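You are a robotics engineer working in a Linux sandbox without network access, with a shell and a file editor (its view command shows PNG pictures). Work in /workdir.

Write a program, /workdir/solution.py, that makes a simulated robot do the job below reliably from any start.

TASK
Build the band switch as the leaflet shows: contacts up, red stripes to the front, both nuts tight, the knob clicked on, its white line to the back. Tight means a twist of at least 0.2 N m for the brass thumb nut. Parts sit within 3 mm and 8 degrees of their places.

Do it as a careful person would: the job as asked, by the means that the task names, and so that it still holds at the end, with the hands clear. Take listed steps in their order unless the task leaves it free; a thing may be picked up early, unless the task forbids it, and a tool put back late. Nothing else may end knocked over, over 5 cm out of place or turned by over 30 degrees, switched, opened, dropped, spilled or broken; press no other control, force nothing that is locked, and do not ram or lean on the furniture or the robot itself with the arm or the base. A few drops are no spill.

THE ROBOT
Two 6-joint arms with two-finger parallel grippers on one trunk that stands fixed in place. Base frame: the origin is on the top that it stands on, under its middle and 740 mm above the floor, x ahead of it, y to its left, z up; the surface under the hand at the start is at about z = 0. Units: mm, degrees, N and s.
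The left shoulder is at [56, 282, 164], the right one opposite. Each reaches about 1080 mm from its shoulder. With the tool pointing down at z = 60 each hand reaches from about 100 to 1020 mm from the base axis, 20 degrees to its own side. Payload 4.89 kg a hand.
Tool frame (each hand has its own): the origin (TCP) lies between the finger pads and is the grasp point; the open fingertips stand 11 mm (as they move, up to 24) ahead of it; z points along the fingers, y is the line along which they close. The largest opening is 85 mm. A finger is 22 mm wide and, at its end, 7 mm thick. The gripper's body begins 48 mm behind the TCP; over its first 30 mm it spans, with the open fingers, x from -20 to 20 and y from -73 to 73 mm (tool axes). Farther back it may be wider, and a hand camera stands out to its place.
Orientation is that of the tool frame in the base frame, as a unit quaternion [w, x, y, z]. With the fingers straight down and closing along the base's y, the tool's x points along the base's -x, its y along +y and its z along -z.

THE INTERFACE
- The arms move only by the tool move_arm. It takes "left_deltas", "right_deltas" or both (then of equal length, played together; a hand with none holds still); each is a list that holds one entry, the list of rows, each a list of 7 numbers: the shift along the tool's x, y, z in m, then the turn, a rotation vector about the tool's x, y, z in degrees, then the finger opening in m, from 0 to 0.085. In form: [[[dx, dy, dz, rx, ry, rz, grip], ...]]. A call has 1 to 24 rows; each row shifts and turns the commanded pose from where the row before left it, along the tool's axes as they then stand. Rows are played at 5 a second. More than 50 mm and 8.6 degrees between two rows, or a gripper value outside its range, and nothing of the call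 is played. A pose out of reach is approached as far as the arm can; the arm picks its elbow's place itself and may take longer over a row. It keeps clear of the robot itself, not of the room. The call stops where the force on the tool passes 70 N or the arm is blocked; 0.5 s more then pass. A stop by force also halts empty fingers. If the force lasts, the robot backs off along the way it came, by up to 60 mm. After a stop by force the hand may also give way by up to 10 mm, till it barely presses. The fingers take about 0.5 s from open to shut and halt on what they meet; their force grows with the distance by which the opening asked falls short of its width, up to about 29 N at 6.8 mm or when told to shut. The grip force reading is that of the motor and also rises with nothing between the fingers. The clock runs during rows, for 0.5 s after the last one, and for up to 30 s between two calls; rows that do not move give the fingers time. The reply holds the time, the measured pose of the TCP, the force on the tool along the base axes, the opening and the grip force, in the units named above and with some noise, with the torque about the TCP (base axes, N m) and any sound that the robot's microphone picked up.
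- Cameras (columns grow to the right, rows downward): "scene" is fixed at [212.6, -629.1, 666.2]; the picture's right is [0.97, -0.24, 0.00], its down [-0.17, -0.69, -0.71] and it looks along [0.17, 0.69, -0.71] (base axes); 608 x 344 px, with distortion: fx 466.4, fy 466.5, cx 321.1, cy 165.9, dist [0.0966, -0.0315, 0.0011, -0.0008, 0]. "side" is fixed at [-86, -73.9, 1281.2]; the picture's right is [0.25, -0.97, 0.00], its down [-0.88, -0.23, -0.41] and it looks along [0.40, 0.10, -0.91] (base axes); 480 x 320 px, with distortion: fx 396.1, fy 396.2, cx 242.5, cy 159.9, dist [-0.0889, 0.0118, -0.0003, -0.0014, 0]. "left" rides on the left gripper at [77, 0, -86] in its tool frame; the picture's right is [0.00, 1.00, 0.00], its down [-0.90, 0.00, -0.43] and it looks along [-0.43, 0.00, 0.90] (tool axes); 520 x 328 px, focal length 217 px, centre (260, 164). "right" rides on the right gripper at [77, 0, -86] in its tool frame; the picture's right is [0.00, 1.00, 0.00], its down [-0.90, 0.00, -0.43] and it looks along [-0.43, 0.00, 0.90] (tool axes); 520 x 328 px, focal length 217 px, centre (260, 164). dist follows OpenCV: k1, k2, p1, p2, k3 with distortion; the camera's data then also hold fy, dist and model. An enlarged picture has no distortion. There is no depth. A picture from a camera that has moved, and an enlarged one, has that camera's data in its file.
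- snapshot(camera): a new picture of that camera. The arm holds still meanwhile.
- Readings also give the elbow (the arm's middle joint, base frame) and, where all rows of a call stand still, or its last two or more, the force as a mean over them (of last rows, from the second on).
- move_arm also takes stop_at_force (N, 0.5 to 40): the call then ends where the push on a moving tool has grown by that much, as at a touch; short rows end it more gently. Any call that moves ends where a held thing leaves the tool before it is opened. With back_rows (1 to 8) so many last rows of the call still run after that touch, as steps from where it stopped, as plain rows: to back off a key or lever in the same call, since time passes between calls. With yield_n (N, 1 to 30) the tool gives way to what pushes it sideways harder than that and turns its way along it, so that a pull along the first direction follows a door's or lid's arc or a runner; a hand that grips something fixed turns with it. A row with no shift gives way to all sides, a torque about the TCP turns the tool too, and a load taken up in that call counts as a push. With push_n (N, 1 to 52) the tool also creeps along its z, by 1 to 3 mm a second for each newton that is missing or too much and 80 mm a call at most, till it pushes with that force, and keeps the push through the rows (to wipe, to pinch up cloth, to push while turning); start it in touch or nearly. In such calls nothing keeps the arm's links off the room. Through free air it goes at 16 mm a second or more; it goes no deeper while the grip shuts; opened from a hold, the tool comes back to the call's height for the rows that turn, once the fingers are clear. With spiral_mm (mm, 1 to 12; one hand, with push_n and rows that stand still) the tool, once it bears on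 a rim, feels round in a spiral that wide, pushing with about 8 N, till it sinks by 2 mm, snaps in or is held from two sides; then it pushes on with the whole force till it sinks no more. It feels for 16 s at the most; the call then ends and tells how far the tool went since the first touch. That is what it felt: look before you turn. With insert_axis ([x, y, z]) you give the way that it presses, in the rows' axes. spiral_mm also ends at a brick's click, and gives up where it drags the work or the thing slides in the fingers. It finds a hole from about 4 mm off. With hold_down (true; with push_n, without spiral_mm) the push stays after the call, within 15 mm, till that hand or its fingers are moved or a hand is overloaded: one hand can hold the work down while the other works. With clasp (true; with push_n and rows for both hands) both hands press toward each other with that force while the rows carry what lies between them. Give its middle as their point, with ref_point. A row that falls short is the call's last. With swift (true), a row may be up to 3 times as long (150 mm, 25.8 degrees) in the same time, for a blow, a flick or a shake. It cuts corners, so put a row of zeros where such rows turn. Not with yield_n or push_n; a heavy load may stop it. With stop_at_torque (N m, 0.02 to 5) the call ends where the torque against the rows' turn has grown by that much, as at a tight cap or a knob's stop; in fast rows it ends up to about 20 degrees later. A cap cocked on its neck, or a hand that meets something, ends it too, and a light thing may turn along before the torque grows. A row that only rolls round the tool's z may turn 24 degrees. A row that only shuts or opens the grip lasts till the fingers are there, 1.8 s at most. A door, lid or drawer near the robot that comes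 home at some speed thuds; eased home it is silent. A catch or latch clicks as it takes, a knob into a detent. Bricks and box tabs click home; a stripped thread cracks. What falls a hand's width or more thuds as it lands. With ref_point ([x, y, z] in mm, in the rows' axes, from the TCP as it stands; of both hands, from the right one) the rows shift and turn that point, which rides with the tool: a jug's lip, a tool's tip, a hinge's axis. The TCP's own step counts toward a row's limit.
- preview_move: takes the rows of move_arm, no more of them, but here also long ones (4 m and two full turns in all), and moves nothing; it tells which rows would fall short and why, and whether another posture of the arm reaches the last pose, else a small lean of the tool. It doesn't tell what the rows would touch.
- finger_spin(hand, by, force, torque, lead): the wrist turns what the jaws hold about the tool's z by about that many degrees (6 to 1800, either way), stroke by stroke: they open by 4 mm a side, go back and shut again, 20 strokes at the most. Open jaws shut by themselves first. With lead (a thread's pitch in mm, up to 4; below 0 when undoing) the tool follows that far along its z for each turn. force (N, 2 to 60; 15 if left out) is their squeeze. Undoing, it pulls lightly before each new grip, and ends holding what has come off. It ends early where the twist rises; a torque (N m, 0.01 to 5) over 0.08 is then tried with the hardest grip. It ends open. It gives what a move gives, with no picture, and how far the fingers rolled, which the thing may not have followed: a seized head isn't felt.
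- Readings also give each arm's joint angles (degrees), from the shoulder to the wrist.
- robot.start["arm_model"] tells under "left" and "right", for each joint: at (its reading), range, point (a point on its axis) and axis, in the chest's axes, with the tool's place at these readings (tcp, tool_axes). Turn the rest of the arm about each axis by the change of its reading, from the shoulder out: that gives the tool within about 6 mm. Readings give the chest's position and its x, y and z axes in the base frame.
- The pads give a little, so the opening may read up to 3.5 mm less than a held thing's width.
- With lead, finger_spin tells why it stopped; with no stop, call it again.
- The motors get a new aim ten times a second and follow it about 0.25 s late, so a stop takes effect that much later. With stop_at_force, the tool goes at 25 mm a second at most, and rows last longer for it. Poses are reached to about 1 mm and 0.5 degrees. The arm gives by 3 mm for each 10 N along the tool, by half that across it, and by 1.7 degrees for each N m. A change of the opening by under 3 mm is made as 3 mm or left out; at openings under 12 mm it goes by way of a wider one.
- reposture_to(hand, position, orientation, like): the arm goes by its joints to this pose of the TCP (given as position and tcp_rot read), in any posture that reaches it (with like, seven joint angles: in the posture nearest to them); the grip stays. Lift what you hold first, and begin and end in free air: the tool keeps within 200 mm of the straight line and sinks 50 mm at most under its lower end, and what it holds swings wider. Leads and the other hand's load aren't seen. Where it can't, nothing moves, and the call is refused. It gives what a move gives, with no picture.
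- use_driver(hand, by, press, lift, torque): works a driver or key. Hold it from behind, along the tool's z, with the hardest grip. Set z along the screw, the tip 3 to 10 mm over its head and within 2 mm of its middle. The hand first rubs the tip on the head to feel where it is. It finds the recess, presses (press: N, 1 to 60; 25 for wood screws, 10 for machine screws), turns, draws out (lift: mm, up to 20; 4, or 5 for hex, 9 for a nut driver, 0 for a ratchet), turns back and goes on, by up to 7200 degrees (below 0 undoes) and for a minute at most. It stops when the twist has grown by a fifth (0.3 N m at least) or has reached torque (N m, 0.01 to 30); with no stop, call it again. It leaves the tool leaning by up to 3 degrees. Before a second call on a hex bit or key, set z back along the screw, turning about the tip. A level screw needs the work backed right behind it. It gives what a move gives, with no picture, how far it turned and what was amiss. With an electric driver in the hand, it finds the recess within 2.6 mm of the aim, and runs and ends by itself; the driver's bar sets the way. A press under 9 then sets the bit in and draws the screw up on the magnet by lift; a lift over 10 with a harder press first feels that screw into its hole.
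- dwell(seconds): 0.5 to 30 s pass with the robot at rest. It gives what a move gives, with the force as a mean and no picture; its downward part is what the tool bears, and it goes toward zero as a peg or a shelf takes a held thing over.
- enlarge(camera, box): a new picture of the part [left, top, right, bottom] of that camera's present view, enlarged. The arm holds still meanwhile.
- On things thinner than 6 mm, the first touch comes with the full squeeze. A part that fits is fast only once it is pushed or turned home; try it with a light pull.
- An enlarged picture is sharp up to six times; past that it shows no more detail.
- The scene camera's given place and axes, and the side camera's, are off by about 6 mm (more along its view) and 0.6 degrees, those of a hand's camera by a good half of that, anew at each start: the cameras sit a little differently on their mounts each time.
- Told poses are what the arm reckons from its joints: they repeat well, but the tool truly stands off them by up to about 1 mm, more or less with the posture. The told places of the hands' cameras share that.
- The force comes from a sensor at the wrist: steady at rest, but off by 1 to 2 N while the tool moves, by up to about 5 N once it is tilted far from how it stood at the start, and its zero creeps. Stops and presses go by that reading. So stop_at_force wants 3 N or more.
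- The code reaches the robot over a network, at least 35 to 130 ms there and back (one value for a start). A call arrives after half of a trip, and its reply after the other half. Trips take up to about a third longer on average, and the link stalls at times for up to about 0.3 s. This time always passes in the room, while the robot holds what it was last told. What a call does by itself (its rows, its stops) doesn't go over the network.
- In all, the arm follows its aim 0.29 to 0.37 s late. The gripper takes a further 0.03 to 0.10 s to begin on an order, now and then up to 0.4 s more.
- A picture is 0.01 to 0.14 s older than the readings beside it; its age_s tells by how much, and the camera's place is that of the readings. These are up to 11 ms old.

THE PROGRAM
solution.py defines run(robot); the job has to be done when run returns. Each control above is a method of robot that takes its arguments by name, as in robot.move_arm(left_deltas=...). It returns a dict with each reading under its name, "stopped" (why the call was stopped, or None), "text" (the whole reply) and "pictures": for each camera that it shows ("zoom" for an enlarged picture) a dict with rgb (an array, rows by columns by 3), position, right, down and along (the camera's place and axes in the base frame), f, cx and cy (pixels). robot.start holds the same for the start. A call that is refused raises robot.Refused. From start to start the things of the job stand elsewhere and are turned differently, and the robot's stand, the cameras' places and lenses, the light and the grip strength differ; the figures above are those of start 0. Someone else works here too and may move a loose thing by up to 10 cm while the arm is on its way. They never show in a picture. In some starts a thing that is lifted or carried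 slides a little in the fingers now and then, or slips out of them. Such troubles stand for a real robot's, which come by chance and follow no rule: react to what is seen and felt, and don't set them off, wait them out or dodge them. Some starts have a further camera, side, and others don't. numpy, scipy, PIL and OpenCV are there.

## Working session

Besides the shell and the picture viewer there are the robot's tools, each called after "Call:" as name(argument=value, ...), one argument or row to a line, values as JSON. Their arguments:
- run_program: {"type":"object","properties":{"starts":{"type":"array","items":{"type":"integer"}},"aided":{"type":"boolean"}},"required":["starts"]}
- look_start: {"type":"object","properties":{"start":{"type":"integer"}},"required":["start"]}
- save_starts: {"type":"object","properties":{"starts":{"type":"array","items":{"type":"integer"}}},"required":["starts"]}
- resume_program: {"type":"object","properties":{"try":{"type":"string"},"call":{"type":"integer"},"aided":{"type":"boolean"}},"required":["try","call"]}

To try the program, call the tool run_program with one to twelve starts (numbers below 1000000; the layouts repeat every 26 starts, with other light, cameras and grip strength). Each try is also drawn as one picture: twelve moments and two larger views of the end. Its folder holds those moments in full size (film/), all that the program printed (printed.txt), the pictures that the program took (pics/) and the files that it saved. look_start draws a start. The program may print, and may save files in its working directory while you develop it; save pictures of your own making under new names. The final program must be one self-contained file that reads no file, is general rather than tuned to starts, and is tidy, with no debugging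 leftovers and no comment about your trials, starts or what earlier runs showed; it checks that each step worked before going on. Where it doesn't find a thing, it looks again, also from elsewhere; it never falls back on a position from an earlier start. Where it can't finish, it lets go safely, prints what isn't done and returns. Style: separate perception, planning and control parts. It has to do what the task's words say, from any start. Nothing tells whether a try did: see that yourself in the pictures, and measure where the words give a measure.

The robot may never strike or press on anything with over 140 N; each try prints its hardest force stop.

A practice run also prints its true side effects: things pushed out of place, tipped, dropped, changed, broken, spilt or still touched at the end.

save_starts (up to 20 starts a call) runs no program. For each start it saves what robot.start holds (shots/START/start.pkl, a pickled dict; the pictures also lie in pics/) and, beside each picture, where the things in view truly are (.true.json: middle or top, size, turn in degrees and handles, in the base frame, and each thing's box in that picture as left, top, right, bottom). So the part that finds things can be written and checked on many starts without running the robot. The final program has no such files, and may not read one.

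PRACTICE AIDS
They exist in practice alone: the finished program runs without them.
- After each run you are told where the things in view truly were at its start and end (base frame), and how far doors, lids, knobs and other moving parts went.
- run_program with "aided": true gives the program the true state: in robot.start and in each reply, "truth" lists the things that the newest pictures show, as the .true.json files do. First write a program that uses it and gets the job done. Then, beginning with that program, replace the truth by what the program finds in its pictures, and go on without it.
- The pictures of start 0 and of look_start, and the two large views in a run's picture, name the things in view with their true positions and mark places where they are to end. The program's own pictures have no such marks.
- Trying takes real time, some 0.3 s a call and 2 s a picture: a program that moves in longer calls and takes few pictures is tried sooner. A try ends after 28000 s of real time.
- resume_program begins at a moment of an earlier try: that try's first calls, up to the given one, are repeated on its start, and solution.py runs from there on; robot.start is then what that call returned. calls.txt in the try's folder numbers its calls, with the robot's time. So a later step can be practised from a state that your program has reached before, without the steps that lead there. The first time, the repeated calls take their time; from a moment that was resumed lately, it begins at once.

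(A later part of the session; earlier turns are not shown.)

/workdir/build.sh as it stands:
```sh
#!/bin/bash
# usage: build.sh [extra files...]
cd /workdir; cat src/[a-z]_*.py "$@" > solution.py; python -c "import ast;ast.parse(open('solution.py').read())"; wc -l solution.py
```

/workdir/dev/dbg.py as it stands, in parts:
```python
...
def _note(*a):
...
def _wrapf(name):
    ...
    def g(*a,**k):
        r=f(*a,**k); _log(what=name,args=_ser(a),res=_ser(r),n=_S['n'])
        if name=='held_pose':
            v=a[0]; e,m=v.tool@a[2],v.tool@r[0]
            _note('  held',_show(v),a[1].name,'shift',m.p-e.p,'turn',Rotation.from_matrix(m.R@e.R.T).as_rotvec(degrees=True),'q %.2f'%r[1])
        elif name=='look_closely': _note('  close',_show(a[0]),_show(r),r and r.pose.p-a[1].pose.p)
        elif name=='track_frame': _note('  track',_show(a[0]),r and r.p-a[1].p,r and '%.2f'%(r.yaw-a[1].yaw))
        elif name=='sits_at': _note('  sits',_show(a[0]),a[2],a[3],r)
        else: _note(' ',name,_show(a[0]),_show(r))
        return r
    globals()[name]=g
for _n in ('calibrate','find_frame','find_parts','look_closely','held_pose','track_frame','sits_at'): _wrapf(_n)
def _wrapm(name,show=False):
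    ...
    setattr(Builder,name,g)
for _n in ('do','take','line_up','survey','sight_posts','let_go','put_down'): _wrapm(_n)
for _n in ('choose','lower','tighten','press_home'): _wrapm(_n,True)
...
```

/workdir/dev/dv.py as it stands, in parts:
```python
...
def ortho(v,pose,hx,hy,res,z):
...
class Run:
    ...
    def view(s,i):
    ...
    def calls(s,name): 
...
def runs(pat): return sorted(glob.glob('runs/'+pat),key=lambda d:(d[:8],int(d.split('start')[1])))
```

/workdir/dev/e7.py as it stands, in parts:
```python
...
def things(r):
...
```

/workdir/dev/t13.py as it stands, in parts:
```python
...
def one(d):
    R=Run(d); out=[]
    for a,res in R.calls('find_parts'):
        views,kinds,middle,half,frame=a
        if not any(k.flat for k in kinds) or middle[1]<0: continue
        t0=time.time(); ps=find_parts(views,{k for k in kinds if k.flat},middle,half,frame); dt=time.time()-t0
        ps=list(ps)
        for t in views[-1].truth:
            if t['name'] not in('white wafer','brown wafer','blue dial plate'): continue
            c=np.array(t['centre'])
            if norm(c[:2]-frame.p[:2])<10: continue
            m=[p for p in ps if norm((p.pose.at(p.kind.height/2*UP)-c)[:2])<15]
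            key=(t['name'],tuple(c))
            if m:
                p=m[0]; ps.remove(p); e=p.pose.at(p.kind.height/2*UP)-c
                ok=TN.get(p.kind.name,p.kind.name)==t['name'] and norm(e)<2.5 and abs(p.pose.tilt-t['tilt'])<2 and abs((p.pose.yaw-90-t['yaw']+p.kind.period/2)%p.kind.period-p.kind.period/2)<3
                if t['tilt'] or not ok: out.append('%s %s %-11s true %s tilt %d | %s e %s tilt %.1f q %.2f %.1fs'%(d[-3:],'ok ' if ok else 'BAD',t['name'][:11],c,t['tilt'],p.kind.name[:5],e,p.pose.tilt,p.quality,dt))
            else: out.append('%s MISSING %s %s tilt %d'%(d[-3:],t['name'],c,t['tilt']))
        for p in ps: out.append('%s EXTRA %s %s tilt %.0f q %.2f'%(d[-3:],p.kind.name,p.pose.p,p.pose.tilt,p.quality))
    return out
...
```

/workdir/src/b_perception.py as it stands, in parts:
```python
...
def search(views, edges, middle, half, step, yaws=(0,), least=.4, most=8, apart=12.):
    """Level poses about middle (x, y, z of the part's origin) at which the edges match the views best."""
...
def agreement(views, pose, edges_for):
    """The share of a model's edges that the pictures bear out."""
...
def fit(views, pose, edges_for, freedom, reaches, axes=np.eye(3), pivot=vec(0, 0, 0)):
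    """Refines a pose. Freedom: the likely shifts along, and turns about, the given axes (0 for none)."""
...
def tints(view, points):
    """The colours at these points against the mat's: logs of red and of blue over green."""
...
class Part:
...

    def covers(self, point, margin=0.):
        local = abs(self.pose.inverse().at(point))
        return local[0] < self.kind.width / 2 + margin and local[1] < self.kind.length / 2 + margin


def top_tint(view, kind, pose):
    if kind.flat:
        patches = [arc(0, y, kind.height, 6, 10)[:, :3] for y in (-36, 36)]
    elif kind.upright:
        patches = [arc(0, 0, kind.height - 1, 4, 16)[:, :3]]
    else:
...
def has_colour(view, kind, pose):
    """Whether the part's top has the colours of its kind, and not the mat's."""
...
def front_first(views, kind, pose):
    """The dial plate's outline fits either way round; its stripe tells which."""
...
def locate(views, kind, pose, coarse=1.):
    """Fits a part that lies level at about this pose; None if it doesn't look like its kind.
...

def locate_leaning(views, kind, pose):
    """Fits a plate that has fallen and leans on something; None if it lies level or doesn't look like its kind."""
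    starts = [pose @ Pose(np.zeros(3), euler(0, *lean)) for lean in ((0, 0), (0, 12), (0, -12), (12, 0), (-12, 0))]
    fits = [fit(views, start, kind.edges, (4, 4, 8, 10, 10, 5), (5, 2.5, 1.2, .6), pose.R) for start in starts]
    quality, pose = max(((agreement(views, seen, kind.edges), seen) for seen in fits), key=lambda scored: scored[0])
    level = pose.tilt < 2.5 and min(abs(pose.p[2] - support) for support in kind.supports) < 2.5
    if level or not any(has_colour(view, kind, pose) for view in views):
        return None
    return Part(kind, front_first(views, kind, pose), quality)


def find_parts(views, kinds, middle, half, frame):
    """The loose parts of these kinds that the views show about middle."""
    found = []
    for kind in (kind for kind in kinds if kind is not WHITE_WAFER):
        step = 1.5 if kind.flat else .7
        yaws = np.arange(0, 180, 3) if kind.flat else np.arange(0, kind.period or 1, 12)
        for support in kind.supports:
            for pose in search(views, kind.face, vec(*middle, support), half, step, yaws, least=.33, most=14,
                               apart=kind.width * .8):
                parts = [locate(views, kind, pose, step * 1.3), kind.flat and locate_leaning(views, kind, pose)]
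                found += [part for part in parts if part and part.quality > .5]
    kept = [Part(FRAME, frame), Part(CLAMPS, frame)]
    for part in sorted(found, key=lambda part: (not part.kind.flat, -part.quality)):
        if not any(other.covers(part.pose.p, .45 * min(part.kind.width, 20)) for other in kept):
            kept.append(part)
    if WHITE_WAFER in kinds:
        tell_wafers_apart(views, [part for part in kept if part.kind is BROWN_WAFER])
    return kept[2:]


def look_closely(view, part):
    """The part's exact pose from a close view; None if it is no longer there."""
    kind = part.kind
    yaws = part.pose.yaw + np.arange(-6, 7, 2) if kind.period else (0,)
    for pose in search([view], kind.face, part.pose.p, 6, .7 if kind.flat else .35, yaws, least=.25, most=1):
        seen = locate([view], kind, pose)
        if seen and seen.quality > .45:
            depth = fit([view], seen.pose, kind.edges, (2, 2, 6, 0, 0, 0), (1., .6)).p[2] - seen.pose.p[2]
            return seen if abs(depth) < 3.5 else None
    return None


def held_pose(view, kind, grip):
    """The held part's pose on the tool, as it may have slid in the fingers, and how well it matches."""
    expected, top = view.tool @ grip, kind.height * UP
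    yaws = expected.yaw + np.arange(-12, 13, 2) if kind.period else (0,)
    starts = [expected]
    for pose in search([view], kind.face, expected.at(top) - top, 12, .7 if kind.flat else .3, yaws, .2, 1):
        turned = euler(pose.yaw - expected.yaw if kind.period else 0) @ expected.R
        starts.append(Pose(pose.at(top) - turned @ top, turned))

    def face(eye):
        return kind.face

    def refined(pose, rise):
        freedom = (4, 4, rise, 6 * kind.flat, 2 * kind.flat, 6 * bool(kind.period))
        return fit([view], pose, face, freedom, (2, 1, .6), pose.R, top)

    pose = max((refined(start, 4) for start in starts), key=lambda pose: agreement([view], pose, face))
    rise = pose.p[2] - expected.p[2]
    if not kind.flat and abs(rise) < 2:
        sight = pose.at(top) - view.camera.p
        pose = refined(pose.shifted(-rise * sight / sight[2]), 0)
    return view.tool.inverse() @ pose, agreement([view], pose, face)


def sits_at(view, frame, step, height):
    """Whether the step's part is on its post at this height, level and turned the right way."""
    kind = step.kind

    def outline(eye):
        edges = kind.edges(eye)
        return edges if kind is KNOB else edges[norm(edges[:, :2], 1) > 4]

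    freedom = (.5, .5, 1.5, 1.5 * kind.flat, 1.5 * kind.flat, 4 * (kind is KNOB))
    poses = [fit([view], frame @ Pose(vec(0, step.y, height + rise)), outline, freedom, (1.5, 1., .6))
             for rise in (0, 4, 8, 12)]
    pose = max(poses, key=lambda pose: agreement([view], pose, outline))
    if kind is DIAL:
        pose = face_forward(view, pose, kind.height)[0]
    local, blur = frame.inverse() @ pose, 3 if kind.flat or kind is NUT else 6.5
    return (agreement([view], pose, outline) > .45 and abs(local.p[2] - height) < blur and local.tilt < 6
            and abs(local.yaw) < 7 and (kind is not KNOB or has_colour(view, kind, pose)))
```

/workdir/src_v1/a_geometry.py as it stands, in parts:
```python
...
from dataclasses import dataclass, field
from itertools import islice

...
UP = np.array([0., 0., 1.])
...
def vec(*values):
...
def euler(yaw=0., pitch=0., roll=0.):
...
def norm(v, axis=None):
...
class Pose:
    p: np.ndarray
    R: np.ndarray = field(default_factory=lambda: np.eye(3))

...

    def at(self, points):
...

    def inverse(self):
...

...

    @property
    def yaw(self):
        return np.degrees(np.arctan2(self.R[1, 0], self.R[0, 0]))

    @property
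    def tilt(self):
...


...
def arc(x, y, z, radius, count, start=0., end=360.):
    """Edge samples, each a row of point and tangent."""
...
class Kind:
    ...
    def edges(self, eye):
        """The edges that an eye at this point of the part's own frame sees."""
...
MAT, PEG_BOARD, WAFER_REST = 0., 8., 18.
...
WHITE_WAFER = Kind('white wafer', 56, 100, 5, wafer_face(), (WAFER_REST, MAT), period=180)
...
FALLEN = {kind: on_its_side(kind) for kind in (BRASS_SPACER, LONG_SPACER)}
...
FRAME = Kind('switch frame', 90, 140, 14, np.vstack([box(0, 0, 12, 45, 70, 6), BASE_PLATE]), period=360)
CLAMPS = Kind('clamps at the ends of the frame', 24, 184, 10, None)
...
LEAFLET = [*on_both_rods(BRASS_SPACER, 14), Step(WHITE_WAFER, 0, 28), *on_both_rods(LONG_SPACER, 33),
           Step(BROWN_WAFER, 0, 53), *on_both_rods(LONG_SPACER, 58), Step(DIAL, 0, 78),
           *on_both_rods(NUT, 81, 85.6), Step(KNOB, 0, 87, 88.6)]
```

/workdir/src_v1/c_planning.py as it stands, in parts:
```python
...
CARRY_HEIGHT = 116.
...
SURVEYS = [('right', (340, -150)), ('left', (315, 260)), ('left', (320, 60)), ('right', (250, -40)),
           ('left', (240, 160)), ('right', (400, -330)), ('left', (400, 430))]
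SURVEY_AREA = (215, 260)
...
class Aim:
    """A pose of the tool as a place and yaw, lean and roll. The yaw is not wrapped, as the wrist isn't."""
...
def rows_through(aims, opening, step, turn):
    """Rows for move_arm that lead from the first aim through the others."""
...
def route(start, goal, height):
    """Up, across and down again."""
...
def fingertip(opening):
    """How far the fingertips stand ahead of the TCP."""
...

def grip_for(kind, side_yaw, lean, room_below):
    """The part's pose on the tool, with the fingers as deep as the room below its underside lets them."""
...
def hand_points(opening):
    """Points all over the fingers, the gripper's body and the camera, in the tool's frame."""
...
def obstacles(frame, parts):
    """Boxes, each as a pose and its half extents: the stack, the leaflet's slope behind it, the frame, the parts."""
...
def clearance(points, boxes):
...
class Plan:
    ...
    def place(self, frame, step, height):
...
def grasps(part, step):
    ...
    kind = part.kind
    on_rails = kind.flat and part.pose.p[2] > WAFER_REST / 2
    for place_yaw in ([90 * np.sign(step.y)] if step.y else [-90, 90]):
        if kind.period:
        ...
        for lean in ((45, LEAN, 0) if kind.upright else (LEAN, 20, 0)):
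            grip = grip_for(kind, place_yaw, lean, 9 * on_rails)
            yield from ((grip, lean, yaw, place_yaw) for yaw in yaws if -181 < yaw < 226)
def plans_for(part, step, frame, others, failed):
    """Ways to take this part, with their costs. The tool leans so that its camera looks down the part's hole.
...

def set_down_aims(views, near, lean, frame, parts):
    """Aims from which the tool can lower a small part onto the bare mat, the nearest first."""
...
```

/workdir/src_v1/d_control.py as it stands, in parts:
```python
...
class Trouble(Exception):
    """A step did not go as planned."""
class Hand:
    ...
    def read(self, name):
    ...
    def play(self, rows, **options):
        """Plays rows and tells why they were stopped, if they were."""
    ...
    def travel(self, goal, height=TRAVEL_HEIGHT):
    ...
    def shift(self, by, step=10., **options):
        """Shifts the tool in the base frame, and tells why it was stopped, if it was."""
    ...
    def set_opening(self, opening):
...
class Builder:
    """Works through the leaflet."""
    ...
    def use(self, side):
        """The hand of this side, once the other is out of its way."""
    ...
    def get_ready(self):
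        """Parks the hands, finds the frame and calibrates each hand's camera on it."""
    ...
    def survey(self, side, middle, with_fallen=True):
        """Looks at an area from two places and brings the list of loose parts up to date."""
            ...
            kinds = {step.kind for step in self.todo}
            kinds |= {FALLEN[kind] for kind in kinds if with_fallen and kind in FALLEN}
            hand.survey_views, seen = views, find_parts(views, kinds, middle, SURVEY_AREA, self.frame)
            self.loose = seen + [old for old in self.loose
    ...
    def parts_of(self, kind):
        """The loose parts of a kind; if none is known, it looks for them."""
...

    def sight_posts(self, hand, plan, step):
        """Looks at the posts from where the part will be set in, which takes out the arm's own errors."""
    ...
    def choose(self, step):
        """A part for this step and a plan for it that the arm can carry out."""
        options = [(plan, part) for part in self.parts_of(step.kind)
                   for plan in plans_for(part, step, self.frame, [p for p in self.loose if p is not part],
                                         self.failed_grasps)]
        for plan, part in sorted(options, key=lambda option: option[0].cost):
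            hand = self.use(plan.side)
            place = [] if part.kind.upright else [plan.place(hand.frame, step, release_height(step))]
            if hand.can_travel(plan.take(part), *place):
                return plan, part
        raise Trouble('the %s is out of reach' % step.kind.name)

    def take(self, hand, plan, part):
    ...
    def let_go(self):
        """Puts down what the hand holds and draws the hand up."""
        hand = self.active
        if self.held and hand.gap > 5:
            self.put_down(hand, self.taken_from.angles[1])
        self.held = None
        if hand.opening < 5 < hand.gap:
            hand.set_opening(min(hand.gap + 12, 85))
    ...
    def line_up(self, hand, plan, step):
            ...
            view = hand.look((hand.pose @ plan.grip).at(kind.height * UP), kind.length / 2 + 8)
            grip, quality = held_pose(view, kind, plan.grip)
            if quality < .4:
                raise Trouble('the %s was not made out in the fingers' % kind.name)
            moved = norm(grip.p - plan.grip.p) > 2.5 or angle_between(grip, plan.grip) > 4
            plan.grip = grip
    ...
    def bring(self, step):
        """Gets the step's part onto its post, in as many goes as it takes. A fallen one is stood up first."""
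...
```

```bash
cd /workdir; python - <<'E'
def edit(p,*pairs):
    s=open(p).read()
    for old,new in pairs:
        assert s.count(old)==1,(p,old,s.count(old))
        s=s.replace(old,new)
    open(p,'w').write(s)
s=open('src/b_perception.py').read()
edit('src/b_perception.py',
('''    def covers(self, point, margin=0.):''','''    @property
    def leaning(self):
        return self.pose.tilt > 1

    def covers(self, point, margin=0.):'''),
('''and local[1] < self.kind.length / 2 + margin
''','''and local[1] < self.kind.length / 2 + margin

    def explains(self, other):
        """Whether the other is only a second match to this part's edges. A fallen plate may lie across things."""
        if other.leaning:
            return norm((other.pose.p - self.pose.p)[:2]) < 25
        return self.covers(other.pose.p, .45 * min(other.kind.width, 20))
'''),
(s[s.index("def locate_leaning("):s.index("    if WHITE_WAFER in kinds:")],
'''def locate_leaning(views, kind, pose):
    """Fits a plate that has fallen and leans on something; None if it lies level or doesn't look like its kind."""
    starts = [pose @ Pose(np.zeros(3), euler(0, *lean)) for lean in ((0, 0), (0, 12), (0, -12), (12, 0), (-12, 0))]
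    fits = [fit(views, start, kind.edges, (4, 4, 8, 10, 10, 5), (5, 2.5, 1.2, .6), pose.R) for start in starts]
    quality, pose = max(((agreement(views, seen, kind.edges), seen) for seen in fits), key=lambda scored: scored[0])
    if quality < .7 or pose.tilt < 2 or not any(has_colour(view, kind, pose) for view in views):
        return None
    return Part(kind, front_first(views, kind, pose), quality)


def find_parts(views, kinds, middle, half, frame, with_fallen):
    """The loose parts of these kinds that the views show about middle."""
    found, fallen = [], [FALLEN[kind] for kind in kinds if with_fallen and kind in FALLEN]
    for kind in (kind for kind in (*kinds, *fallen) if kind is not WHITE_WAFER):
        step, may_lean = 1.5 if kind.flat else .7, with_fallen and kind.flat
        yaws = np.arange(0, 180, 3) if kind.flat else np.arange(0, kind.period or 1, 12)
        for support in kind.supports:
            for pose in search(views, kind.face, vec(*middle, support), half, step, yaws, .27 if may_lean else .33, 14,
                               apart=kind.width * .8):
                parts = locate(views, kind, pose, step * 1.3), may_lean and locate_leaning(views, kind, pose)
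                found += [part for part in parts if part and part.quality > .5]
    kept = [Part(FRAME, frame), Part(CLAMPS, frame)]
    for part in sorted(found, key=lambda part: (not part.kind.flat, -part.quality)):
        if not any(other.explains(part) for other in kept):
            kept.append(part)
'''),
('''    kind = part.kind
    yaws = part.pose.yaw + np.arange(-6, 7, 2)''','''    kind = part.kind
    if part.leaning:
        seen = Part(kind, *refit(view, kind, part.pose))
        return seen if seen.quality > .55 else None
    yaws = part.pose.yaw + np.arange(-6, 7, 2)'''),
('''def held_pose(view, kind, grip):
    """The held part's pose on the tool, as it may have slid in the fingers, and how well it matches."""
    expected, top = view.tool @ grip, kind.height * UP
''','''def refit(view, kind, expected):
    """The pose of a part that is held or leans and may have slid, and how well it matches."""
    top = kind.height * UP
'''),
("    return view.tool.inverse() @ pose, agreement([view], pose, face)","    return pose, agreement([view], pose, face)"),
)
s=open('src/b_perception.py').read()
a,b,c=s.index("def look_closely("),s.index("def refit("),s.index("def sits_at(")
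open('src/b_perception.py','w').write(s[:a]+s[b:c]+s[a:b]+s[c:])

edit('src/a_geometry.py',("import islice","import islice, product"))
edit('src/c_planning.py',
('''    on_rails = kind.flat and part.pose.p[2] > WAFER_REST / 2
''','''    room_below = min(3 if part.leaning else 9, part.pose.p[2] - 36 * abs(part.pose.R[2, 0])) if kind.flat else 0
    if room_below < 2 - kind.height:
        return
'''),
("lean, 9 * on_rails)","lean, room_below)"),
('''def set_down_aims(''','''def dragging_aims(part, outward, frame, others):
    """Aims from which the shut fingertips can come down on a plate, as near its middle as the stack lets them."""
    boxes, points = obstacles(frame, others), hand_points(0)
    for offset, lean, yaw in product((8, 18), (0, 20, -20), (0, 90, -90, 180)):
        tip = Aim(part.pose.p + offset * outward + 22 * UP, vec(yaw, lean, 0))
        aim = Aim(tip.pose.at(-fingertip(0) * UP), tip.angles)
        if clearance(aim.pose.at(points), boxes) > 6:
            yield aim


def set_down_aims('''))
edit('src/d_control.py',
('''            kinds |= {FALLEN[kind] for kind in kinds if with_fallen and kind in FALLEN}
''',''),
("find_parts(views, kinds, middle, SURVEY_AREA, self.frame)","find_parts(views, kinds, middle, SURVEY_AREA, self.frame, with_fallen)"),
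('''        """A part for this step and a plan for it that the arm can carry out."""
        options = [(plan, part) for part in self.parts_of(step.kind)
                   for plan in plans_for(part, step, self.frame, [p for p in self.loose if p is not part],
                                         self.failed_grasps)]
''','''        """A part for this step and a plan for it that the arm can carry out, if there is one."""
        parts = self.parts_of(step.kind)
        options = [(plan, part) for part in parts
                   for plan in plans_for(part, step, self.frame, self.others(part), self.failed_grasps)]
'''),
('''        raise Trouble('the %s is out of reach' % step.kind.name)
''','''        return None, parts[0]

    def drag_clear(self, hand, part):
        """Draws a plate that has fallen against the frame out to where the fingers have room."""
        outward = self.frame.R[:, 0] * np.sign(self.frame.inverse().at(part.pose.p)[0])
        aim = next(filter(hand.can_travel, dragging_aims(part, outward, self.frame, self.others(part))), None)
        if not (aim and part.kind.flat and norm(part.pose.p - self.frame.p) < 150):
            raise Trouble('the %s is out of reach' % part.kind.name)
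        hand.opening = 0
        hand.travel(aim)
        hand.shift(-27 * UP, 2., stop_at_force=5)
        hand.shift(50 * outward, 3., push_n=8)
'''),
('''    def sight_posts(''','''    def others(self, part):
        return [other for other in self.loose if other is not part]

    def sight_posts('''),
('''            grip, quality = held_pose(view, kind, plan.grip)
''','''            pose, quality = refit(view, kind, view.tool @ plan.grip)
'''),
('''            moved = norm(grip.p''','''            grip = view.tool.inverse() @ pose
            moved = norm(grip.p'''),
('''                hand = self.use(plan.side)
                if part.kind.upright:
''','''                hand = self.active
                if not plan:
                    self.drag_clear(hand, part)
                elif part.kind.upright:
'''),
)
edit('dev/dbg.py',
("""if name=='held_pose':
            v=a[0]; e,m=v.tool@a[2],v.tool@r[0]""","""if name=='refit':
            v=a[0]; e,m=a[2],r[0]"""),("'held_pose','track","'refit','track"),("'let_go','put_down')","'let_go','put_down','drag_clear')"))
edit('dev/t13.py',("views,kinds,middle,half,frame=a","views,kinds,middle,half,frame=a[:5]"),("middle,half,frame); dt","middle,half,frame,True); dt"),("Pool(8)","Pool(2)"))
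E
OMP_NUM_THREADS=1 PYTHONPATH=$PYTHONPATH:dev python dev/t13.py '033*'
```

```text
100 ok  blue dial p true [383. 281.  18.] tilt 18 | dial  e [-0.88  0.46  0.46] tilt 18.4 q 0.91 7.1s
100 ok  white wafer true [303. 238.  12.] tilt 11 | white e [0.29 0.47 1.08] tilt 12.2 q 0.76 9.5s
100 ok  blue dial p true [383. 280.  18.] tilt 18 | dial  e [-0.82  1.32  1.49] tilt 18.7 q 0.83 9.5s
102 ok  brown wafer true [238. 228.  13.] tilt 13 | brown e [-0.05 -0.27  1.84] tilt 13.7 q 0.90 7.4s
102 ok  blue dial p true [363. 209.  18.] tilt 18 | dial  e [-0.5   0.25  0.47] tilt 18.4 q 0.99 9.0s
102 ok  white wafer true [293. 187.   6.] tilt 4 | white e [-0.65 -0.22  0.84] tilt 5.5 q 1.00 10.4s
102 ok  brown wafer true [236. 224.  13.] tilt 12 | brown e [ 0.13 -1.02 -0.3 ] tilt 12.5 q 0.94 10.4s
103 ok  white wafer true [316. 233.  13.] tilt 12 | white e [-0.36 -0.69 -0.46] tilt 12.0 q 0.95 9.2s
103 ok  blue dial p true [336. 111.  15.] tilt 7 | dial  e [-0.33  0.05 -0.47] tilt 7.1 q 1.00 10.8s
105 BAD white wafer true [255. 213.  21.] tilt 0 | white e [ 0.15 -0.01 -2.08] tilt 4.8 q 0.77 7.0s
106 BAD blue dial p true [331. 144.  10.] tilt 172 | dial  e [0.69 0.03 0.05] tilt 9.0 q 0.99 8.7s
106 BAD white wafer true [378.  98.  11.] tilt 162 | white e [ 1.13 -0.1  -0.64] tilt 15.5 q 0.95 9.9s
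106 MISSING blue dial plate [345. 149.  10.] tilt 162
107 BAD white wafer true [260. 225.  21.] tilt 0 | white e [ 0.15  0.19 -0.12] tilt 2.3 q 0.98 8.4s
107 BAD brown wafer true [190. 161.   6.] tilt 176 | brown e [-0.82 -0.45 -0.95] tilt 3.8 q 0.95 9.6s
107 ok  white wafer true [178.  71.   5.] tilt 4 | white e [-0.97 -0.2  -0.04] tilt 2.8 q 0.98 11.8s
108 ok  brown wafer true [229. 212.   6.] tilt 4 | brown e [-0.1  -0.36  0.22] tilt 5.1 q 0.96 8.9s
109 BAD brown wafer true [209. 257.  21.] tilt 0 | brown e [-0.3  -0.33  0.08] tilt 2.1 q 0.93 7.2s
109 ok  white wafer true [298. 145.  11.] tilt 9 | white e [-0.5   0.28  0.02] tilt 10.5 q 0.92 8.1s
109 ok  brown wafer true [229. 209.  15.] tilt 14 | brown e [0.28 0.43 0.03] tilt 14.3 q 0.94 9.4s
109 ok  blue dial p true [348.  87.  13.] tilt 16 | dial  e [-0.58  0.6   0.61] tilt 14.5 q 0.91 9.4s
110 ok  brown wafer true [246. 302.  18.] tilt 18 | brown e [ 0.11 -1.19  2.17] tilt 19.1 q 0.96 7.7s
111 ok  white wafer true [271. 175.   6.] tilt 4 | white e [0.08 0.01 0.66] tilt 4.6 q 0.98 6.8s
```

```bash
cd /workdir; cat > dev/t14.py <<'E'
from dv import *
rows=[]
for d in runs('02[4-9]*')+runs('03[013]*'):
    try: R=Run(d)
    except Exception: continue
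    for a,res in R.calls('look_closely'):
        if res and res.kind is WHITE_WAFER:
            v=a[0]; im=ortho(v,res.pose,30,30,.3,5)
            rows.append((d,im,v,res))
    if len(rows)>200: break
print(len(rows))
def f(v,res):
    ring=tints(v,res.pose.at(np.vstack([arc(0,0,5,r,120)[:,:3] for r in (18,19.5,21)])))
    return np.percentile(abs(ring-np.median(ring,0)).max(1),97)
rows.sort(key=lambda r:f(r[2],r[3]))
print([(r[0][5:],round(float(f(r[2],r[3])),3)) for r in rows[:14]], np.median([f(r[2],r[3]) for r in rows]))
ims=[r[1] for r in rows[:12]+rows[-6:]]
cv2.imwrite('/tmp/m.png',np.vstack([np.hstack(ims[i:i+6]) for i in range(0,18,6)])[...,::-1])
E
PYTHONPATH=$PYTHONPATH:dev python dev/t14.py
```

```text
57
[('027_start133', 0.187), ('029_start211', 0.495), ('029_start206', 0.514), ('033_start110', 0.579), ('033_start107', 0.58), ('030_start214', 0.618), ('031_start136', 0.738), ('027_start136', 0.75), ('028_start145', 0.814), ('033_start102', 0.835), ('033_start100', 0.835), ('031_start219', 0.84), ('029_start205', 0.868), ('027_start132', 0.875)] 0.99846625
```

View /tmp/m.png

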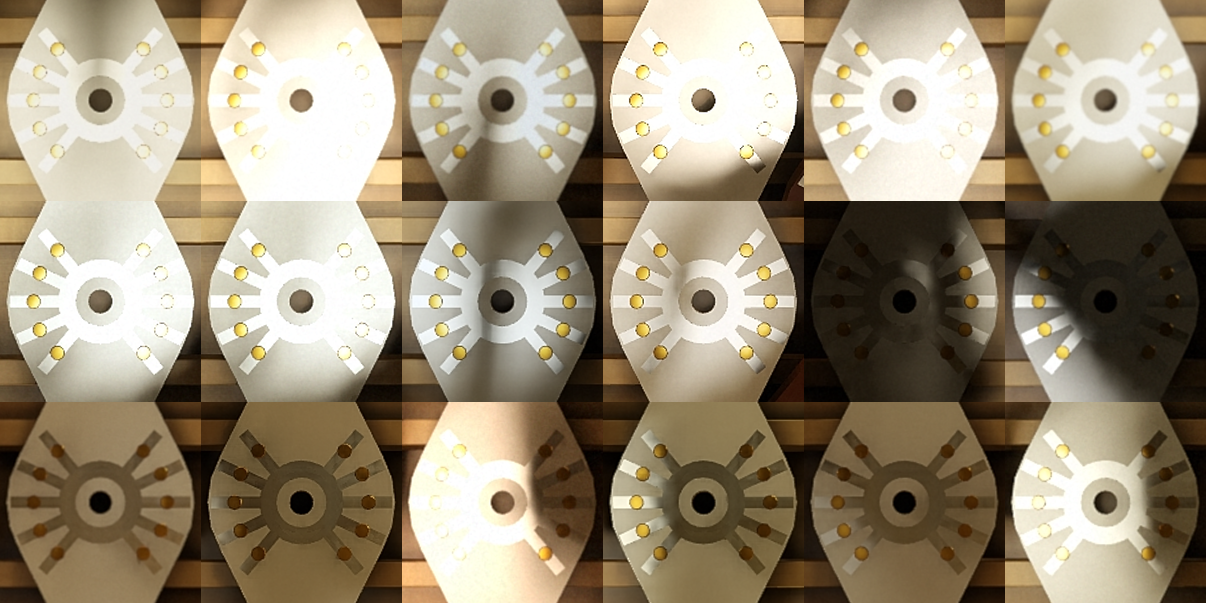

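```bash
cd /workdir; cat > dev/x_fall.py <<'E'

# ---- dev: drop each plate somewhere on its way, then let the program recover
SHARE=(.2,.85); ONLY=lambda s:s.kind.flat
_si=Builder.set_in
def _set_in(self,hand,plan,step):
    if step in self.dropped: return _si(self,hand,plan,step)
    self.dropped.append(step)
    a=hand.aim; goal=plan.place(hand.frame,step,step.post_top+10); h=plan.place(hand.frame,step,CARRY_HEIGHT).p[2]
    rows=rows_through([a,*route(a,goal,h)],0,40.,8.)
    k=int(round(2+self.rng.uniform(*SHARE)*(len(rows)-2)))
    w=(step.kind.width+4)/1000
    hand.play(rows[:k]+[r[:6]+[w] for r in rows[k:k+2]]+[[0.]*6+[w]]*3)
    hand.set_opening(0); hand.shift(3*UP)
    _note('DROPPED',step.kind.name,k,len(rows)); print('DROPPED',step.kind.name,k,'of',len(rows))
    raise Trouble('x')
Builder.set_in=_set_in
def _build(self):
    self.rng=np.random.default_rng(int(abs(self.robot.start['pictures']['scene']['rgb'].sum()))); self.dropped=[]
    self.get_ready()
    self.todo=[s for s in LEAFLET if ONLY(s)]
    self.survey(*SURVEYS[int(self.todo[0].kind.flat)],with_fallen=False)
    while self.todo:
        step=self.todo[0]; _note('DO',step)
        try: self.bring(step); self.let_go()
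        except Trouble as e: print('FAILED',e); self.let_go(); return
        self.todo.pop(0)
Builder.build=_build
E
./build.sh dev/dbg.py dev/x_fall.py
```

```text
1366 solution.py
```

Call:
run_program(
  starts=[100,102,103,106,107,108,109,111],
  aided=true,
)

```text
start 100: the program ran to its end; ended at 405 s after 291 calls; force stops 0; side effects: none; picture: runs/034_start100/film.png
truly, at the start (base frame, mm): white wafer middle [306.0, 308.0, 21.0], turned -87.0 degrees; brown wafer middle [218.0, 304.0, 21.0], turned -87.0 degrees; blue dial plate middle [393.0, 312.0, 20.0], turned -87.0 degrees; long white spacer middle [443.0, -94.0, 18.0], turned -92.0 degrees; short brass spacer middle [441.0, -144.0, 15.0], turned -92.0 degrees; long white spacer middle [440.0, -194.0, 18.0], turned -92.0 degrees; long white spacer middle [388.0, -92.0, 18.0], turned -92.0 degrees; short brass spacer middle [386.0, -142.0, 15.0], turned -92.0 degrees; long white spacer middle [385.0, -192.0, 18.0], turned -92.0 degrees; brass thumb nut middle [387.0, 24.0, 7.0], turned -80.0 degrees; brass thumb nut middle [198.0, -140.0, 7.0], turned -100.0 degrees; pointer knob middle [204.0, -83.0, 11.0], turned -81.0 degrees; leaflet middle [629.0, 50.0, 133.0], turned -90.0 degrees; switch part carton middle [670.0, 520.0, 35.0], turned -85.0 degrees; peg board middle [414.0, -143.0, 9.0], turned -92.0 degrees; wafer rest middle [306.0, 308.0, 9.0], turned -87.0 degrees
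truly, at the end (base frame, mm): white wafer middle [300.0, 50.0, 22.0], turned -90.0 degrees; brown wafer middle [229.0, 89.0, 9.0], turned -110.0 degrees; blue dial plate middle [393.0, 312.0, 20.0], turned -87.0 degrees; long white spacer middle [443.0, -94.0, 18.0], turned -92.0 degrees; short brass spacer middle [441.0, -144.0, 15.0], turned -92.0 degrees; long white spacer middle [440.0, -194.0, 18.0], turned -92.0 degrees; long white spacer middle [388.0, -92.0, 18.0], turned -92.0 degrees; short brass spacer middle [386.0, -142.0, 15.0], turned -92.0 degrees; long white spacer middle [385.0, -192.0, 18.0], turned -92.0 degrees; brass thumb nut middle [387.0, 24.0, 7.0], turned -80.0 degrees; brass thumb nut middle [198.0, -140.0, 7.0], turned -100.0 degrees; pointer knob middle [204.0, -83.0, 11.0], turned -81.0 degrees; peg board middle [414.0, -143.0, 9.0], turned -92.0 degrees
DROPPED white wafer 6 of 11
Looking again: x.
Looking again: the white wafer is no longer where it was.
DROPPED brown wafer 8 of 11
Looking again: x.
FAILED the brown wafer could not be set in
The band switch is built.

start 102: the program ran to its end; ended at 261 s after 192 calls; force stops 0; side effects: none; picture: runs/034_start102/film.png
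truly, at the start (base frame, mm): white wafer middle [292.0, 269.0, 21.0], turned -111.0 degrees; brown wafer middle [210.0, 301.0, 21.0], turned -111.0 degrees; blue dial plate middle [374.0, 237.0, 20.0], turned -111.0 degrees; long white spacer middle [434.0, -108.0, 18.0], turned -93.0 degrees; short brass spacer middle [431.0, -158.0, 15.0], turned -93.0 degrees; long white spacer middle [429.0, -208.0, 18.0], turned -93.0 degrees; long white spacer middle [379.0, -106.0, 18.0], turned -93.0 degrees; short brass spacer middle [377.0, -156.0, 15.0], turned -93.0 degrees; long white spacer middle [374.0, -206.0, 18.0], turned -93.0 degrees; brass thumb nut middle [240.0, -129.0, 7.0], turned -65.0 degrees; brass thumb nut middle [181.0, -97.0, 7.0], turned -118.0 degrees; pointer knob middle [242.0, -242.0, 11.0], turned -92.0 degrees; leaflet middle [625.0, 38.0, 133.0], turned -91.0 degrees; peg board middle [404.0, -157.0, 9.0], turned -93.0 degrees; wafer rest middle [292.0, 269.0, 9.0], turned -111.0 degrees; switch frame middle [300.0, 50.0, 55.0], turned -90.0 degrees
truly, at the end (base frame, mm): white wafer middle [299.0, 51.0, 22.0], turned -90.0 degrees; brown wafer middle [299.0, 50.0, 27.0], turned -90.0 degrees; blue dial plate middle [300.0, 50.0, 31.0], turned -90.0 degrees; long white spacer middle [434.0, -108.0, 18.0], turned -93.0 degrees; short brass spacer middle [431.0, -158.0, 15.0], turned -93.0 degrees; long white spacer middle [429.0, -208.0, 18.0], turned -93.0 degrees; long white spacer middle [379.0, -106.0, 18.0], turned -93.0 degrees; short brass spacer middle [377.0, -156.0, 15.0], turned -93.0 degrees; long white spacer middle [374.0, -206.0, 18.0], turned -93.0 degrees; brass thumb nut middle [240.0, -129.0, 7.0], turned -65.0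 degrees; brass thumb nut middle [181.0, -97.0, 7.0], turned -118.0 degrees; pointer knob middle [242.0, -242.0, 11.0], turned -92.0 degrees; peg board middle [404.0, -157.0, 9.0], turned -93.0 degrees
DROPPED white wafer 4 of 10
Looking again: x.
DROPPED brown wafer 6 of 11
Looking again: x.
DROPPED dial plate 4 of 10
Looking again: x.
The band switch is built.

start 103: the program ran to its end; ended at 288 s after 214 calls; force stops 0; side effects: none; picture: runs/034_start103/film.png
truly, at the start (base frame, mm): white wafer middle [322.0, 297.0, 21.0], turned -77.0 degrees; brown wafer middle [236.0, 277.0, 21.0], turned -77.0 degrees; blue dial plate middle [407.0, 317.0, 20.0], turned -77.0 degrees; long white spacer middle [462.0, -166.0, 18.0], turned -112.0 degrees; short brass spacer middle [443.0, -212.0, 15.0], turned -112.0 degrees; long white spacer middle [425.0, -258.0, 18.0], turned -112.0 degrees; long white spacer middle [411.0, -145.0, 18.0], turned -112.0 degrees; short brass spacer middle [393.0, -191.0, 15.0], turned -112.0 degrees; long white spacer middle [374.0, -238.0, 18.0], turned -112.0 degrees; brass thumb nut middle [266.0, -89.0, 7.0], turned -54.0 degrees; brass thumb nut middle [240.0, -138.0, 7.0], turned -90.0 degrees; pointer knob middle [296.0, -196.0, 11.0], turned -56.0 degrees; leaflet middle [627.0, 74.0, 133.0], turned -90.0 degrees; peg board middle [418.0, -202.0, 9.0], turned -112.0 degrees; switch frame middle [300.0, 50.0, 55.0], turned -90.0 degrees; wafer rest middle [322.0, 297.0, 9.0], turned -77.0 degrees
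truly, at the end (base frame, mm): white wafer middle [373.0, 125.0, 3.0], turned -59.0 degrees; brown wafer middle [236.0, 277.0, 21.0], turned -77.0 degrees; blue dial plate middle [407.0, 317.0, 20.0], turned -77.0 degrees; long white spacer middle [462.0, -166.0, 18.0], turned -112.0 degrees; short brass spacer middle [443.0, -212.0, 15.0], turned -112.0 degrees; long white spacer middle [425.0, -258.0, 18.0], turned -112.0 degrees; long white spacer middle [411.0, -145.0, 18.0], turned -112.0 degrees; short brass spacer middle [393.0, -191.0, 15.0], turned -112.0 degrees; long white spacer middle [374.0, -238.0, 18.0], turned -112.0 degrees; brass thumb nut middle [266.0, -89.0, 7.0], turned -54.0 degrees; brass thumb nut middle [240.0, -138.0, 7.0], turned -90.0 degrees; pointer knob middle [296.0, -196.0, 11.0], turned -56.0 degrees; peg board middle [418.0, -202.0, 9.0], turned -112.0 degrees
DROPPED white wafer 8 of 11
Looking again: x.
FAILED the white wafer could not be set in
The band switch is built.

start 106: the program ran to its end; ended at 477 s after 348 calls; force stops 0; side effects: none; picture: runs/034_start106/film.png
truly, at the start (base frame, mm): white wafer middle [330.0, 276.0, 21.0], turned -104.0 degrees; brown wafer middle [244.0, 296.0, 21.0], turned -104.0 degrees; blue dial plate middle [416.0, 255.0, 20.0], turned -104.0 degrees; long white spacer middle [445.0, -58.0, 18.0], turned -73.0 degrees; short brass spacer middle [460.0, -106.0, 15.0], turned -73.0 degrees; long white spacer middle [475.0, -154.0, 18.0], turned -73.0 degrees; long white spacer middle [392.0, -75.0, 18.0], turned -73.0 degrees; short brass spacer middle [407.0, -122.0, 15.0], turned -73.0 degrees; long white spacer middle [422.0, -170.0, 18.0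], turned -73.0 degrees; brass thumb nut middle [275.0, -70.0, 7.0], turned -94.0 degrees; brass thumb nut middle [212.0, -166.0, 7.0], turned -96.0 degrees; pointer knob middle [292.0, -220.0, 11.0], turned -78.0 degrees; switch part carton middle [670.0, 520.0, 35.0], turned -85.0 degrees; leaflet middle [634.0, 50.0, 133.0], turned -90.0 degrees; peg board middle [434.0, -114.0, 9.0], turned -73.0 degrees; wafer rest middle [330.0, 276.0, 9.0], turned -104.0 degrees
truly, at the end (base frame, mm): white wafer middle [300.0, 50.0, 22.0], turned -90.0 degrees; brown wafer middle [300.0, 50.0, 27.0], turned -90.0 degrees; blue dial plate middle [393.0, 67.0, 2.0], turned -90.0 degrees; long white spacer middle [445.0, -58.0, 18.0], turned -73.0 degrees; short brass spacer middle [460.0, -106.0, 15.0], turned -73.0 degrees; long white spacer middle [475.0, -154.0, 18.0], turned -73.0 degrees; long white spacer middle [392.0, -75.0, 18.0], turned -73.0 degrees; short brass spacer middle [407.0, -122.0, 15.0], turned -73.0 degrees; long white spacer middle [422.0, -170.0, 18.0], turned -73.0 degrees; brass thumb nut middle [275.0, -70.0, 7.0], turned -94.0 degrees; brass thumb nut middle [212.0, -166.0, 7.0], turned -96.0 degrees; pointer knob middle [292.0, -220.0, 11.0], turned -78.0 degrees; peg board middle [434.0, -114.0, 9.0], turned -73.0 degrees
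DROPPED white wafer 5 of 10
Looking again: x.
DROPPED brown wafer 7 of 11
Looking again: x.
DROPPED dial plate 9 of 10
Looking again: x.
FAILED the dial plate could not be set in
The band switch is built.

start 107: the program ran to its end; ended at 380 s after 273 calls; force stops 0; side effects: none; picture: runs/034_start107/film.png
truly, at the start (base frame, mm): white wafer middle [260.0, 225.0, 21.0], turned -109.0 degrees; brown wafer middle [177.0, 254.0, 21.0], turned -109.0 degrees; blue dial plate middle [344.0, 196.0, 20.0], turned -109.0 degrees; long white spacer middle [437.0, -88.0, 18.0], turned -88.0 degrees; short brass spacer middle [438.0, -138.0, 15.0], turned -88.0 degrees; long white spacer middle [440.0, -188.0, 18.0], turned -88.0 degrees; long white spacer middle [382.0, -90.0, 18.0], turned -88.0 degrees; short brass spacer middle [383.0, -140.0, 15.0], turned -88.0 degrees; long white spacer middle [385.0, -190.0, 18.0], turned -88.0 degrees; brass thumb nut middle [205.0, -6.0, 7.0], turned -54.0 degrees; brass thumb nut middle [252.0, -154.0, 7.0], turned -105.0 degrees; pointer knob middle [319.0, -244.0, 11.0], turned -111.0 degrees; leaflet middle [623.0, 3.0, 133.0], turned -90.0 degrees; peg board middle [411.0, -139.0, 9.0], turned -88.0 degrees; switch part carton middle [670.0, 520.0, 35.0], turned -85.0 degrees; wafer rest middle [260.0, 225.0, 9.0], turned -109.0 degrees
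truly, at the end (base frame, mm): white wafer middle [300.0, 50.0, 22.0], turned -90.0 degrees; brown wafer middle [234.0, 51.0, 9.0], turned -107.0 degrees; blue dial plate middle [344.0, 196.0, 20.0], turned -109.0 degrees; long white spacer middle [437.0, -88.0, 18.0], turned -88.0 degrees; short brass spacer middle [438.0, -138.0, 15.0], turned -88.0 degrees; long white spacer middle [440.0, -188.0, 18.0], turned -88.0 degrees; long white spacer middle [382.0, -90.0, 18.0], turned -88.0 degrees; short brass spacer middle [383.0, -140.0, 15.0], turned -88.0 degrees; long white spacer middle [385.0, -190.0, 18.0], turned -88.0 degrees; brass thumb nut middle [205.0, -6.0, 7.0], turned -54.0 degrees; brass thumb nut middle [252.0, -154.0, 7.0], turned -105.0 degrees; pointer knob middle [319.0, -244.0, 11.0], turned -111.0 degrees; peg board middle [411.0, -139.0, 9.0], turned -88.0 degrees
DROPPED white wafer 4 of 9
Looking again: x.
DROPPED brown wafer 7 of 11
Looking again: x.
Looking again: the right hand did not arrive (stopped in row 9 (right hand): the held thing left the tool; the commanded pose is now the measured one).
FAILED the brown wafer could not be set in
The band switch is built.

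start 108: the program ran to its end; ended at 262 s after 195 calls; force stops 0; side effects: none; picture: runs/034_start108/film.png
truly, at the start (base frame, mm): white wafer middle [283.0, 285.0, 21.0], turned -97.0 degrees; brown wafer middle [196.0, 295.0, 21.0], turned -97.0 degrees; blue dial plate middle [371.0, 275.0, 20.0], turned -97.0 degrees; long white spacer middle [429.0, -149.0, 18.0], turned -81.0 degrees; short brass spacer middle [438.0, -198.0, 15.0], turned -81.0 degrees; long white spacer middle [446.0, -248.0, 18.0], turned -81.0 degrees; long white spacer middle [375.0, -158.0, 18.0], turned -81.0 degrees; short brass spacer middle [383.0, -207.0, 15.0], turned -81.0 degrees; long white spacer middle [391.0, -257.0, 18.0], turned -81.0 degrees; brass thumb nut middle [218.0, -65.0, 7.0], turned -113.0 degrees; brass thumb nut middle [421.0, -87.0, 7.0], turned -123.0 degrees; pointer knob middle [279.0, -187.0, 11.0], turned -81.0 degrees; leaflet middle [623.0, 8.0, 133.0], turned -90.0 degrees; wafer rest middle [283.0, 285.0, 9.0], turned -97.0 degrees; peg board middle [410.0, -203.0, 9.0], turned -81.0 degrees; switch frame middle [300.0, 50.0, 55.0], turned -90.0 degrees
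truly, at the end (base frame, mm): white wafer middle [300.0, 50.0, 22.0], turned -90.0 degrees; brown wafer middle [300.0, 50.0, 27.0], turned -90.0 degrees; blue dial plate middle [300.0, 50.0, 31.0], turned -90.0 degrees; long white spacer middle [429.0, -149.0, 18.0], turned -81.0 degrees; short brass spacer middle [438.0, -198.0, 15.0], turned -81.0 degrees; long white spacer middle [446.0, -248.0, 18.0], turned -81.0 degrees; long white spacer middle [375.0, -158.0, 18.0], turned -81.0 degrees; short brass spacer middle [383.0, -207.0, 15.0], turned -81.0 degrees; long white spacer middle [391.0, -257.0, 18.0], turned -81.0 degrees; brass thumb nut middle [218.0, -65.0, 7.0], turned -113.0 degrees; brass thumb nut middle [421.0, -87.0, 7.0], turned -123.0 degrees; pointer knob middle [279.0, -187.0, 11.0], turned -81.0 degrees; peg board middle [410.0, -203.0, 9.0], turned -81.0 degrees
DROPPED white wafer 4 of 10
Looking again: x.
DROPPED brown wafer 6 of 11
Looking again: x.
DROPPED dial plate 4 of 10
Looking again: x.
The band switch is built.

start 109: the program ran to its end; ended at 463 s after 352 calls; force stops 1, the hardest at 70 N; side effects: none; picture: runs/034_start109/film.png
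truly, at the start (base frame, mm): white wafer middle [295.0, 273.0, 21.0], turned -80.0 degrees; brown wafer middle [209.0, 257.0, 21.0], turned -80.0 degrees; blue dial plate middle [382.0, 289.0, 20.0], turned -80.0 degrees; long white spacer middle [482.0, -161.0, 18.0], turned -115.0 degrees; short brass spacer middle [460.0, -207.0, 15.0], turned -115.0 degrees; long white spacer middle [439.0, -252.0, 18.0], turned -115.0 degrees; long white spacer middle [432.0, -138.0, 18.0], turned -115.0 degrees; short brass spacer middle [411.0, -183.0, 15.0], turned -115.0 degrees; long white spacer middle [389.0, -228.0, 18.0], turned -115.0 degrees; brass thumb nut middle [214.0, -109.0, 7.0], turned -90.0 degrees; brass thumb nut middle [281.0, -82.0, 7.0], turned -99.0 degrees; pointer knob middle [301.0, -160.0, 11.0], turned -94.0 degrees; leaflet middle [629.0, 41.0, 133.0], turned -89.0 degrees; switch part carton middle [670.0, 520.0, 35.0], turned -85.0 degrees; peg board middle [435.0, -195.0, 9.0], turned -115.0 degrees
truly, at the end (base frame, mm): white wafer middle [301.0, 50.0, 22.0], turned -90.0 degrees; brown wafer middle [301.0, 50.0, 27.0], turned -90.0 degrees; blue dial plate middle [378.0, 116.0, 2.0], turned -67.0 degrees; long white spacer middle [482.0, -161.0, 18.0], turned -115.0 degrees; short brass spacer middle [460.0, -207.0, 15.0], turned -115.0 degrees; long white spacer middle [439.0, -252.0, 18.0], turned -115.0 degrees; long white spacer middle [432.0, -138.0, 18.0], turned -115.0 degrees; short brass spacer middle [411.0, -183.0, 15.0], turned -115.0 degrees; long white spacer middle [389.0, -228.0, 18.0], turned -115.0 degrees; brass thumb nut middle [214.0, -109.0, 7.0], turned -90.0 degrees; brass thumb nut middle [281.0, -82.0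, 7.0], turned -99.0 degrees; pointer knob middle [301.0, -160.0, 11.0], turned -94.0 degrees; peg board middle [435.0, -195.0, 9.0], turned -115.0 degrees
DROPPED white wafer 9 of 10
Looking again: x.
DROPPED brown wafer 5 of 10
Looking again: x.
DROPPED dial plate 8 of 11
Looking again: x.
FAILED the dial plate could not be set in
The band switch is built.

start 111: the program ran to its end; ended at 202 s after 148 calls; force stops 4, the hardest at 70 N; side effects: none; picture: runs/034_start111/film.png
truly, at the start (base frame, mm): white wafer middle [251.0, 261.0, 21.0], turned -104.0 degrees; brown wafer middle [166.0, 283.0, 21.0], turned -104.0 degrees; blue dial plate middle [337.0, 239.0, 20.0], turned -104.0 degrees; long white spacer middle [423.0, -114.0, 18.0], turned -91.0 degrees; short brass spacer middle [422.0, -164.0, 15.0], turned -91.0 degrees; long white spacer middle [421.0, -214.0, 18.0], turned -91.0 degrees; long white spacer middle [368.0, -113.0, 18.0], turned -91.0 degrees; short brass spacer middle [367.0, -163.0, 15.0], turned -91.0 degrees; long white spacer middle [367.0, -213.0, 18.0], turned -91.0 degrees; brass thumb nut middle [203.0, -24.0, 7.0], turned -118.0 degrees; brass thumb nut middle [265.0, -106.0, 7.0], turned -120.0 degrees; pointer knob middle [284.0, -169.0, 11.0], turned -98.0 degrees; leaflet middle [624.0, 52.0, 133.0], turned -90.0 degrees; peg board middle [395.0, -163.0, 9.0], turned -91.0 degrees; switch part carton middle [670.0, 520.0, 35.0], turned -85.0 degrees; switch frame middle [300.0, 50.0, 55.0], turned -90.0 degrees
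truly, at the end (base frame, mm): white wafer middle [253.0, 117.0, 13.0], turned -100.0 degrees; brown wafer middle [166.0, 283.0, 21.0], turned -104.0 degrees; blue dial plate middle [337.0, 239.0, 20.0], turned -104.0 degrees; long white spacer middle [423.0, -114.0, 18.0], turned -91.0 degrees; short brass spacer middle [422.0, -164.0, 15.0], turned -91.0 degrees; long white spacer middle [421.0, -214.0, 18.0], turned -91.0 degrees; long white spacer middle [368.0, -113.0, 18.0], turned -91.0 degrees; short brass spacer middle [367.0, -163.0, 15.0], turned -91.0 degrees; long white spacer middle [367.0, -213.0, 18.0], turned -91.0 degrees; brass thumb nut middle [203.0, -24.0, 7.0], turned -118.0 degrees; brass thumb nut middle [265.0, -106.0, 7.0], turned -120.0 degrees; pointer knob middle [284.0, -169.0, 11.0], turned -98.0 degrees; peg board middle [395.0, -163.0, 9.0], turned -91.0 degrees
DROPPED white wafer 7 of 10
Looking again: x.
Looking again: the left hand did not arrive (stopped in row 1 (left hand): the force on the tool passed its limit at 70 N (the readings are from after the stop); the commanded pose is now the measured one).
Looking again: the left hand did not arrive (stopped in row 1 (left hand): the force on the tool passed its limit at 70 N (the readings are from after the stop); the commanded pose is now the measured one).
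Looking again: the left hand did not arrive (stopped in row 1 (left hand): the force on the tool passed its limit at 70 N (the readings are from after the stop); the commanded pose is now the measured one).
Looking again: the left hand did not arrive (stopped in row 1 (left hand): the force on the tool passed its limit at 70 N (the readings are from after the stop); the commanded pose is now the measured one).
FAILED the white wafer could not be set in
The band switch is built.
```

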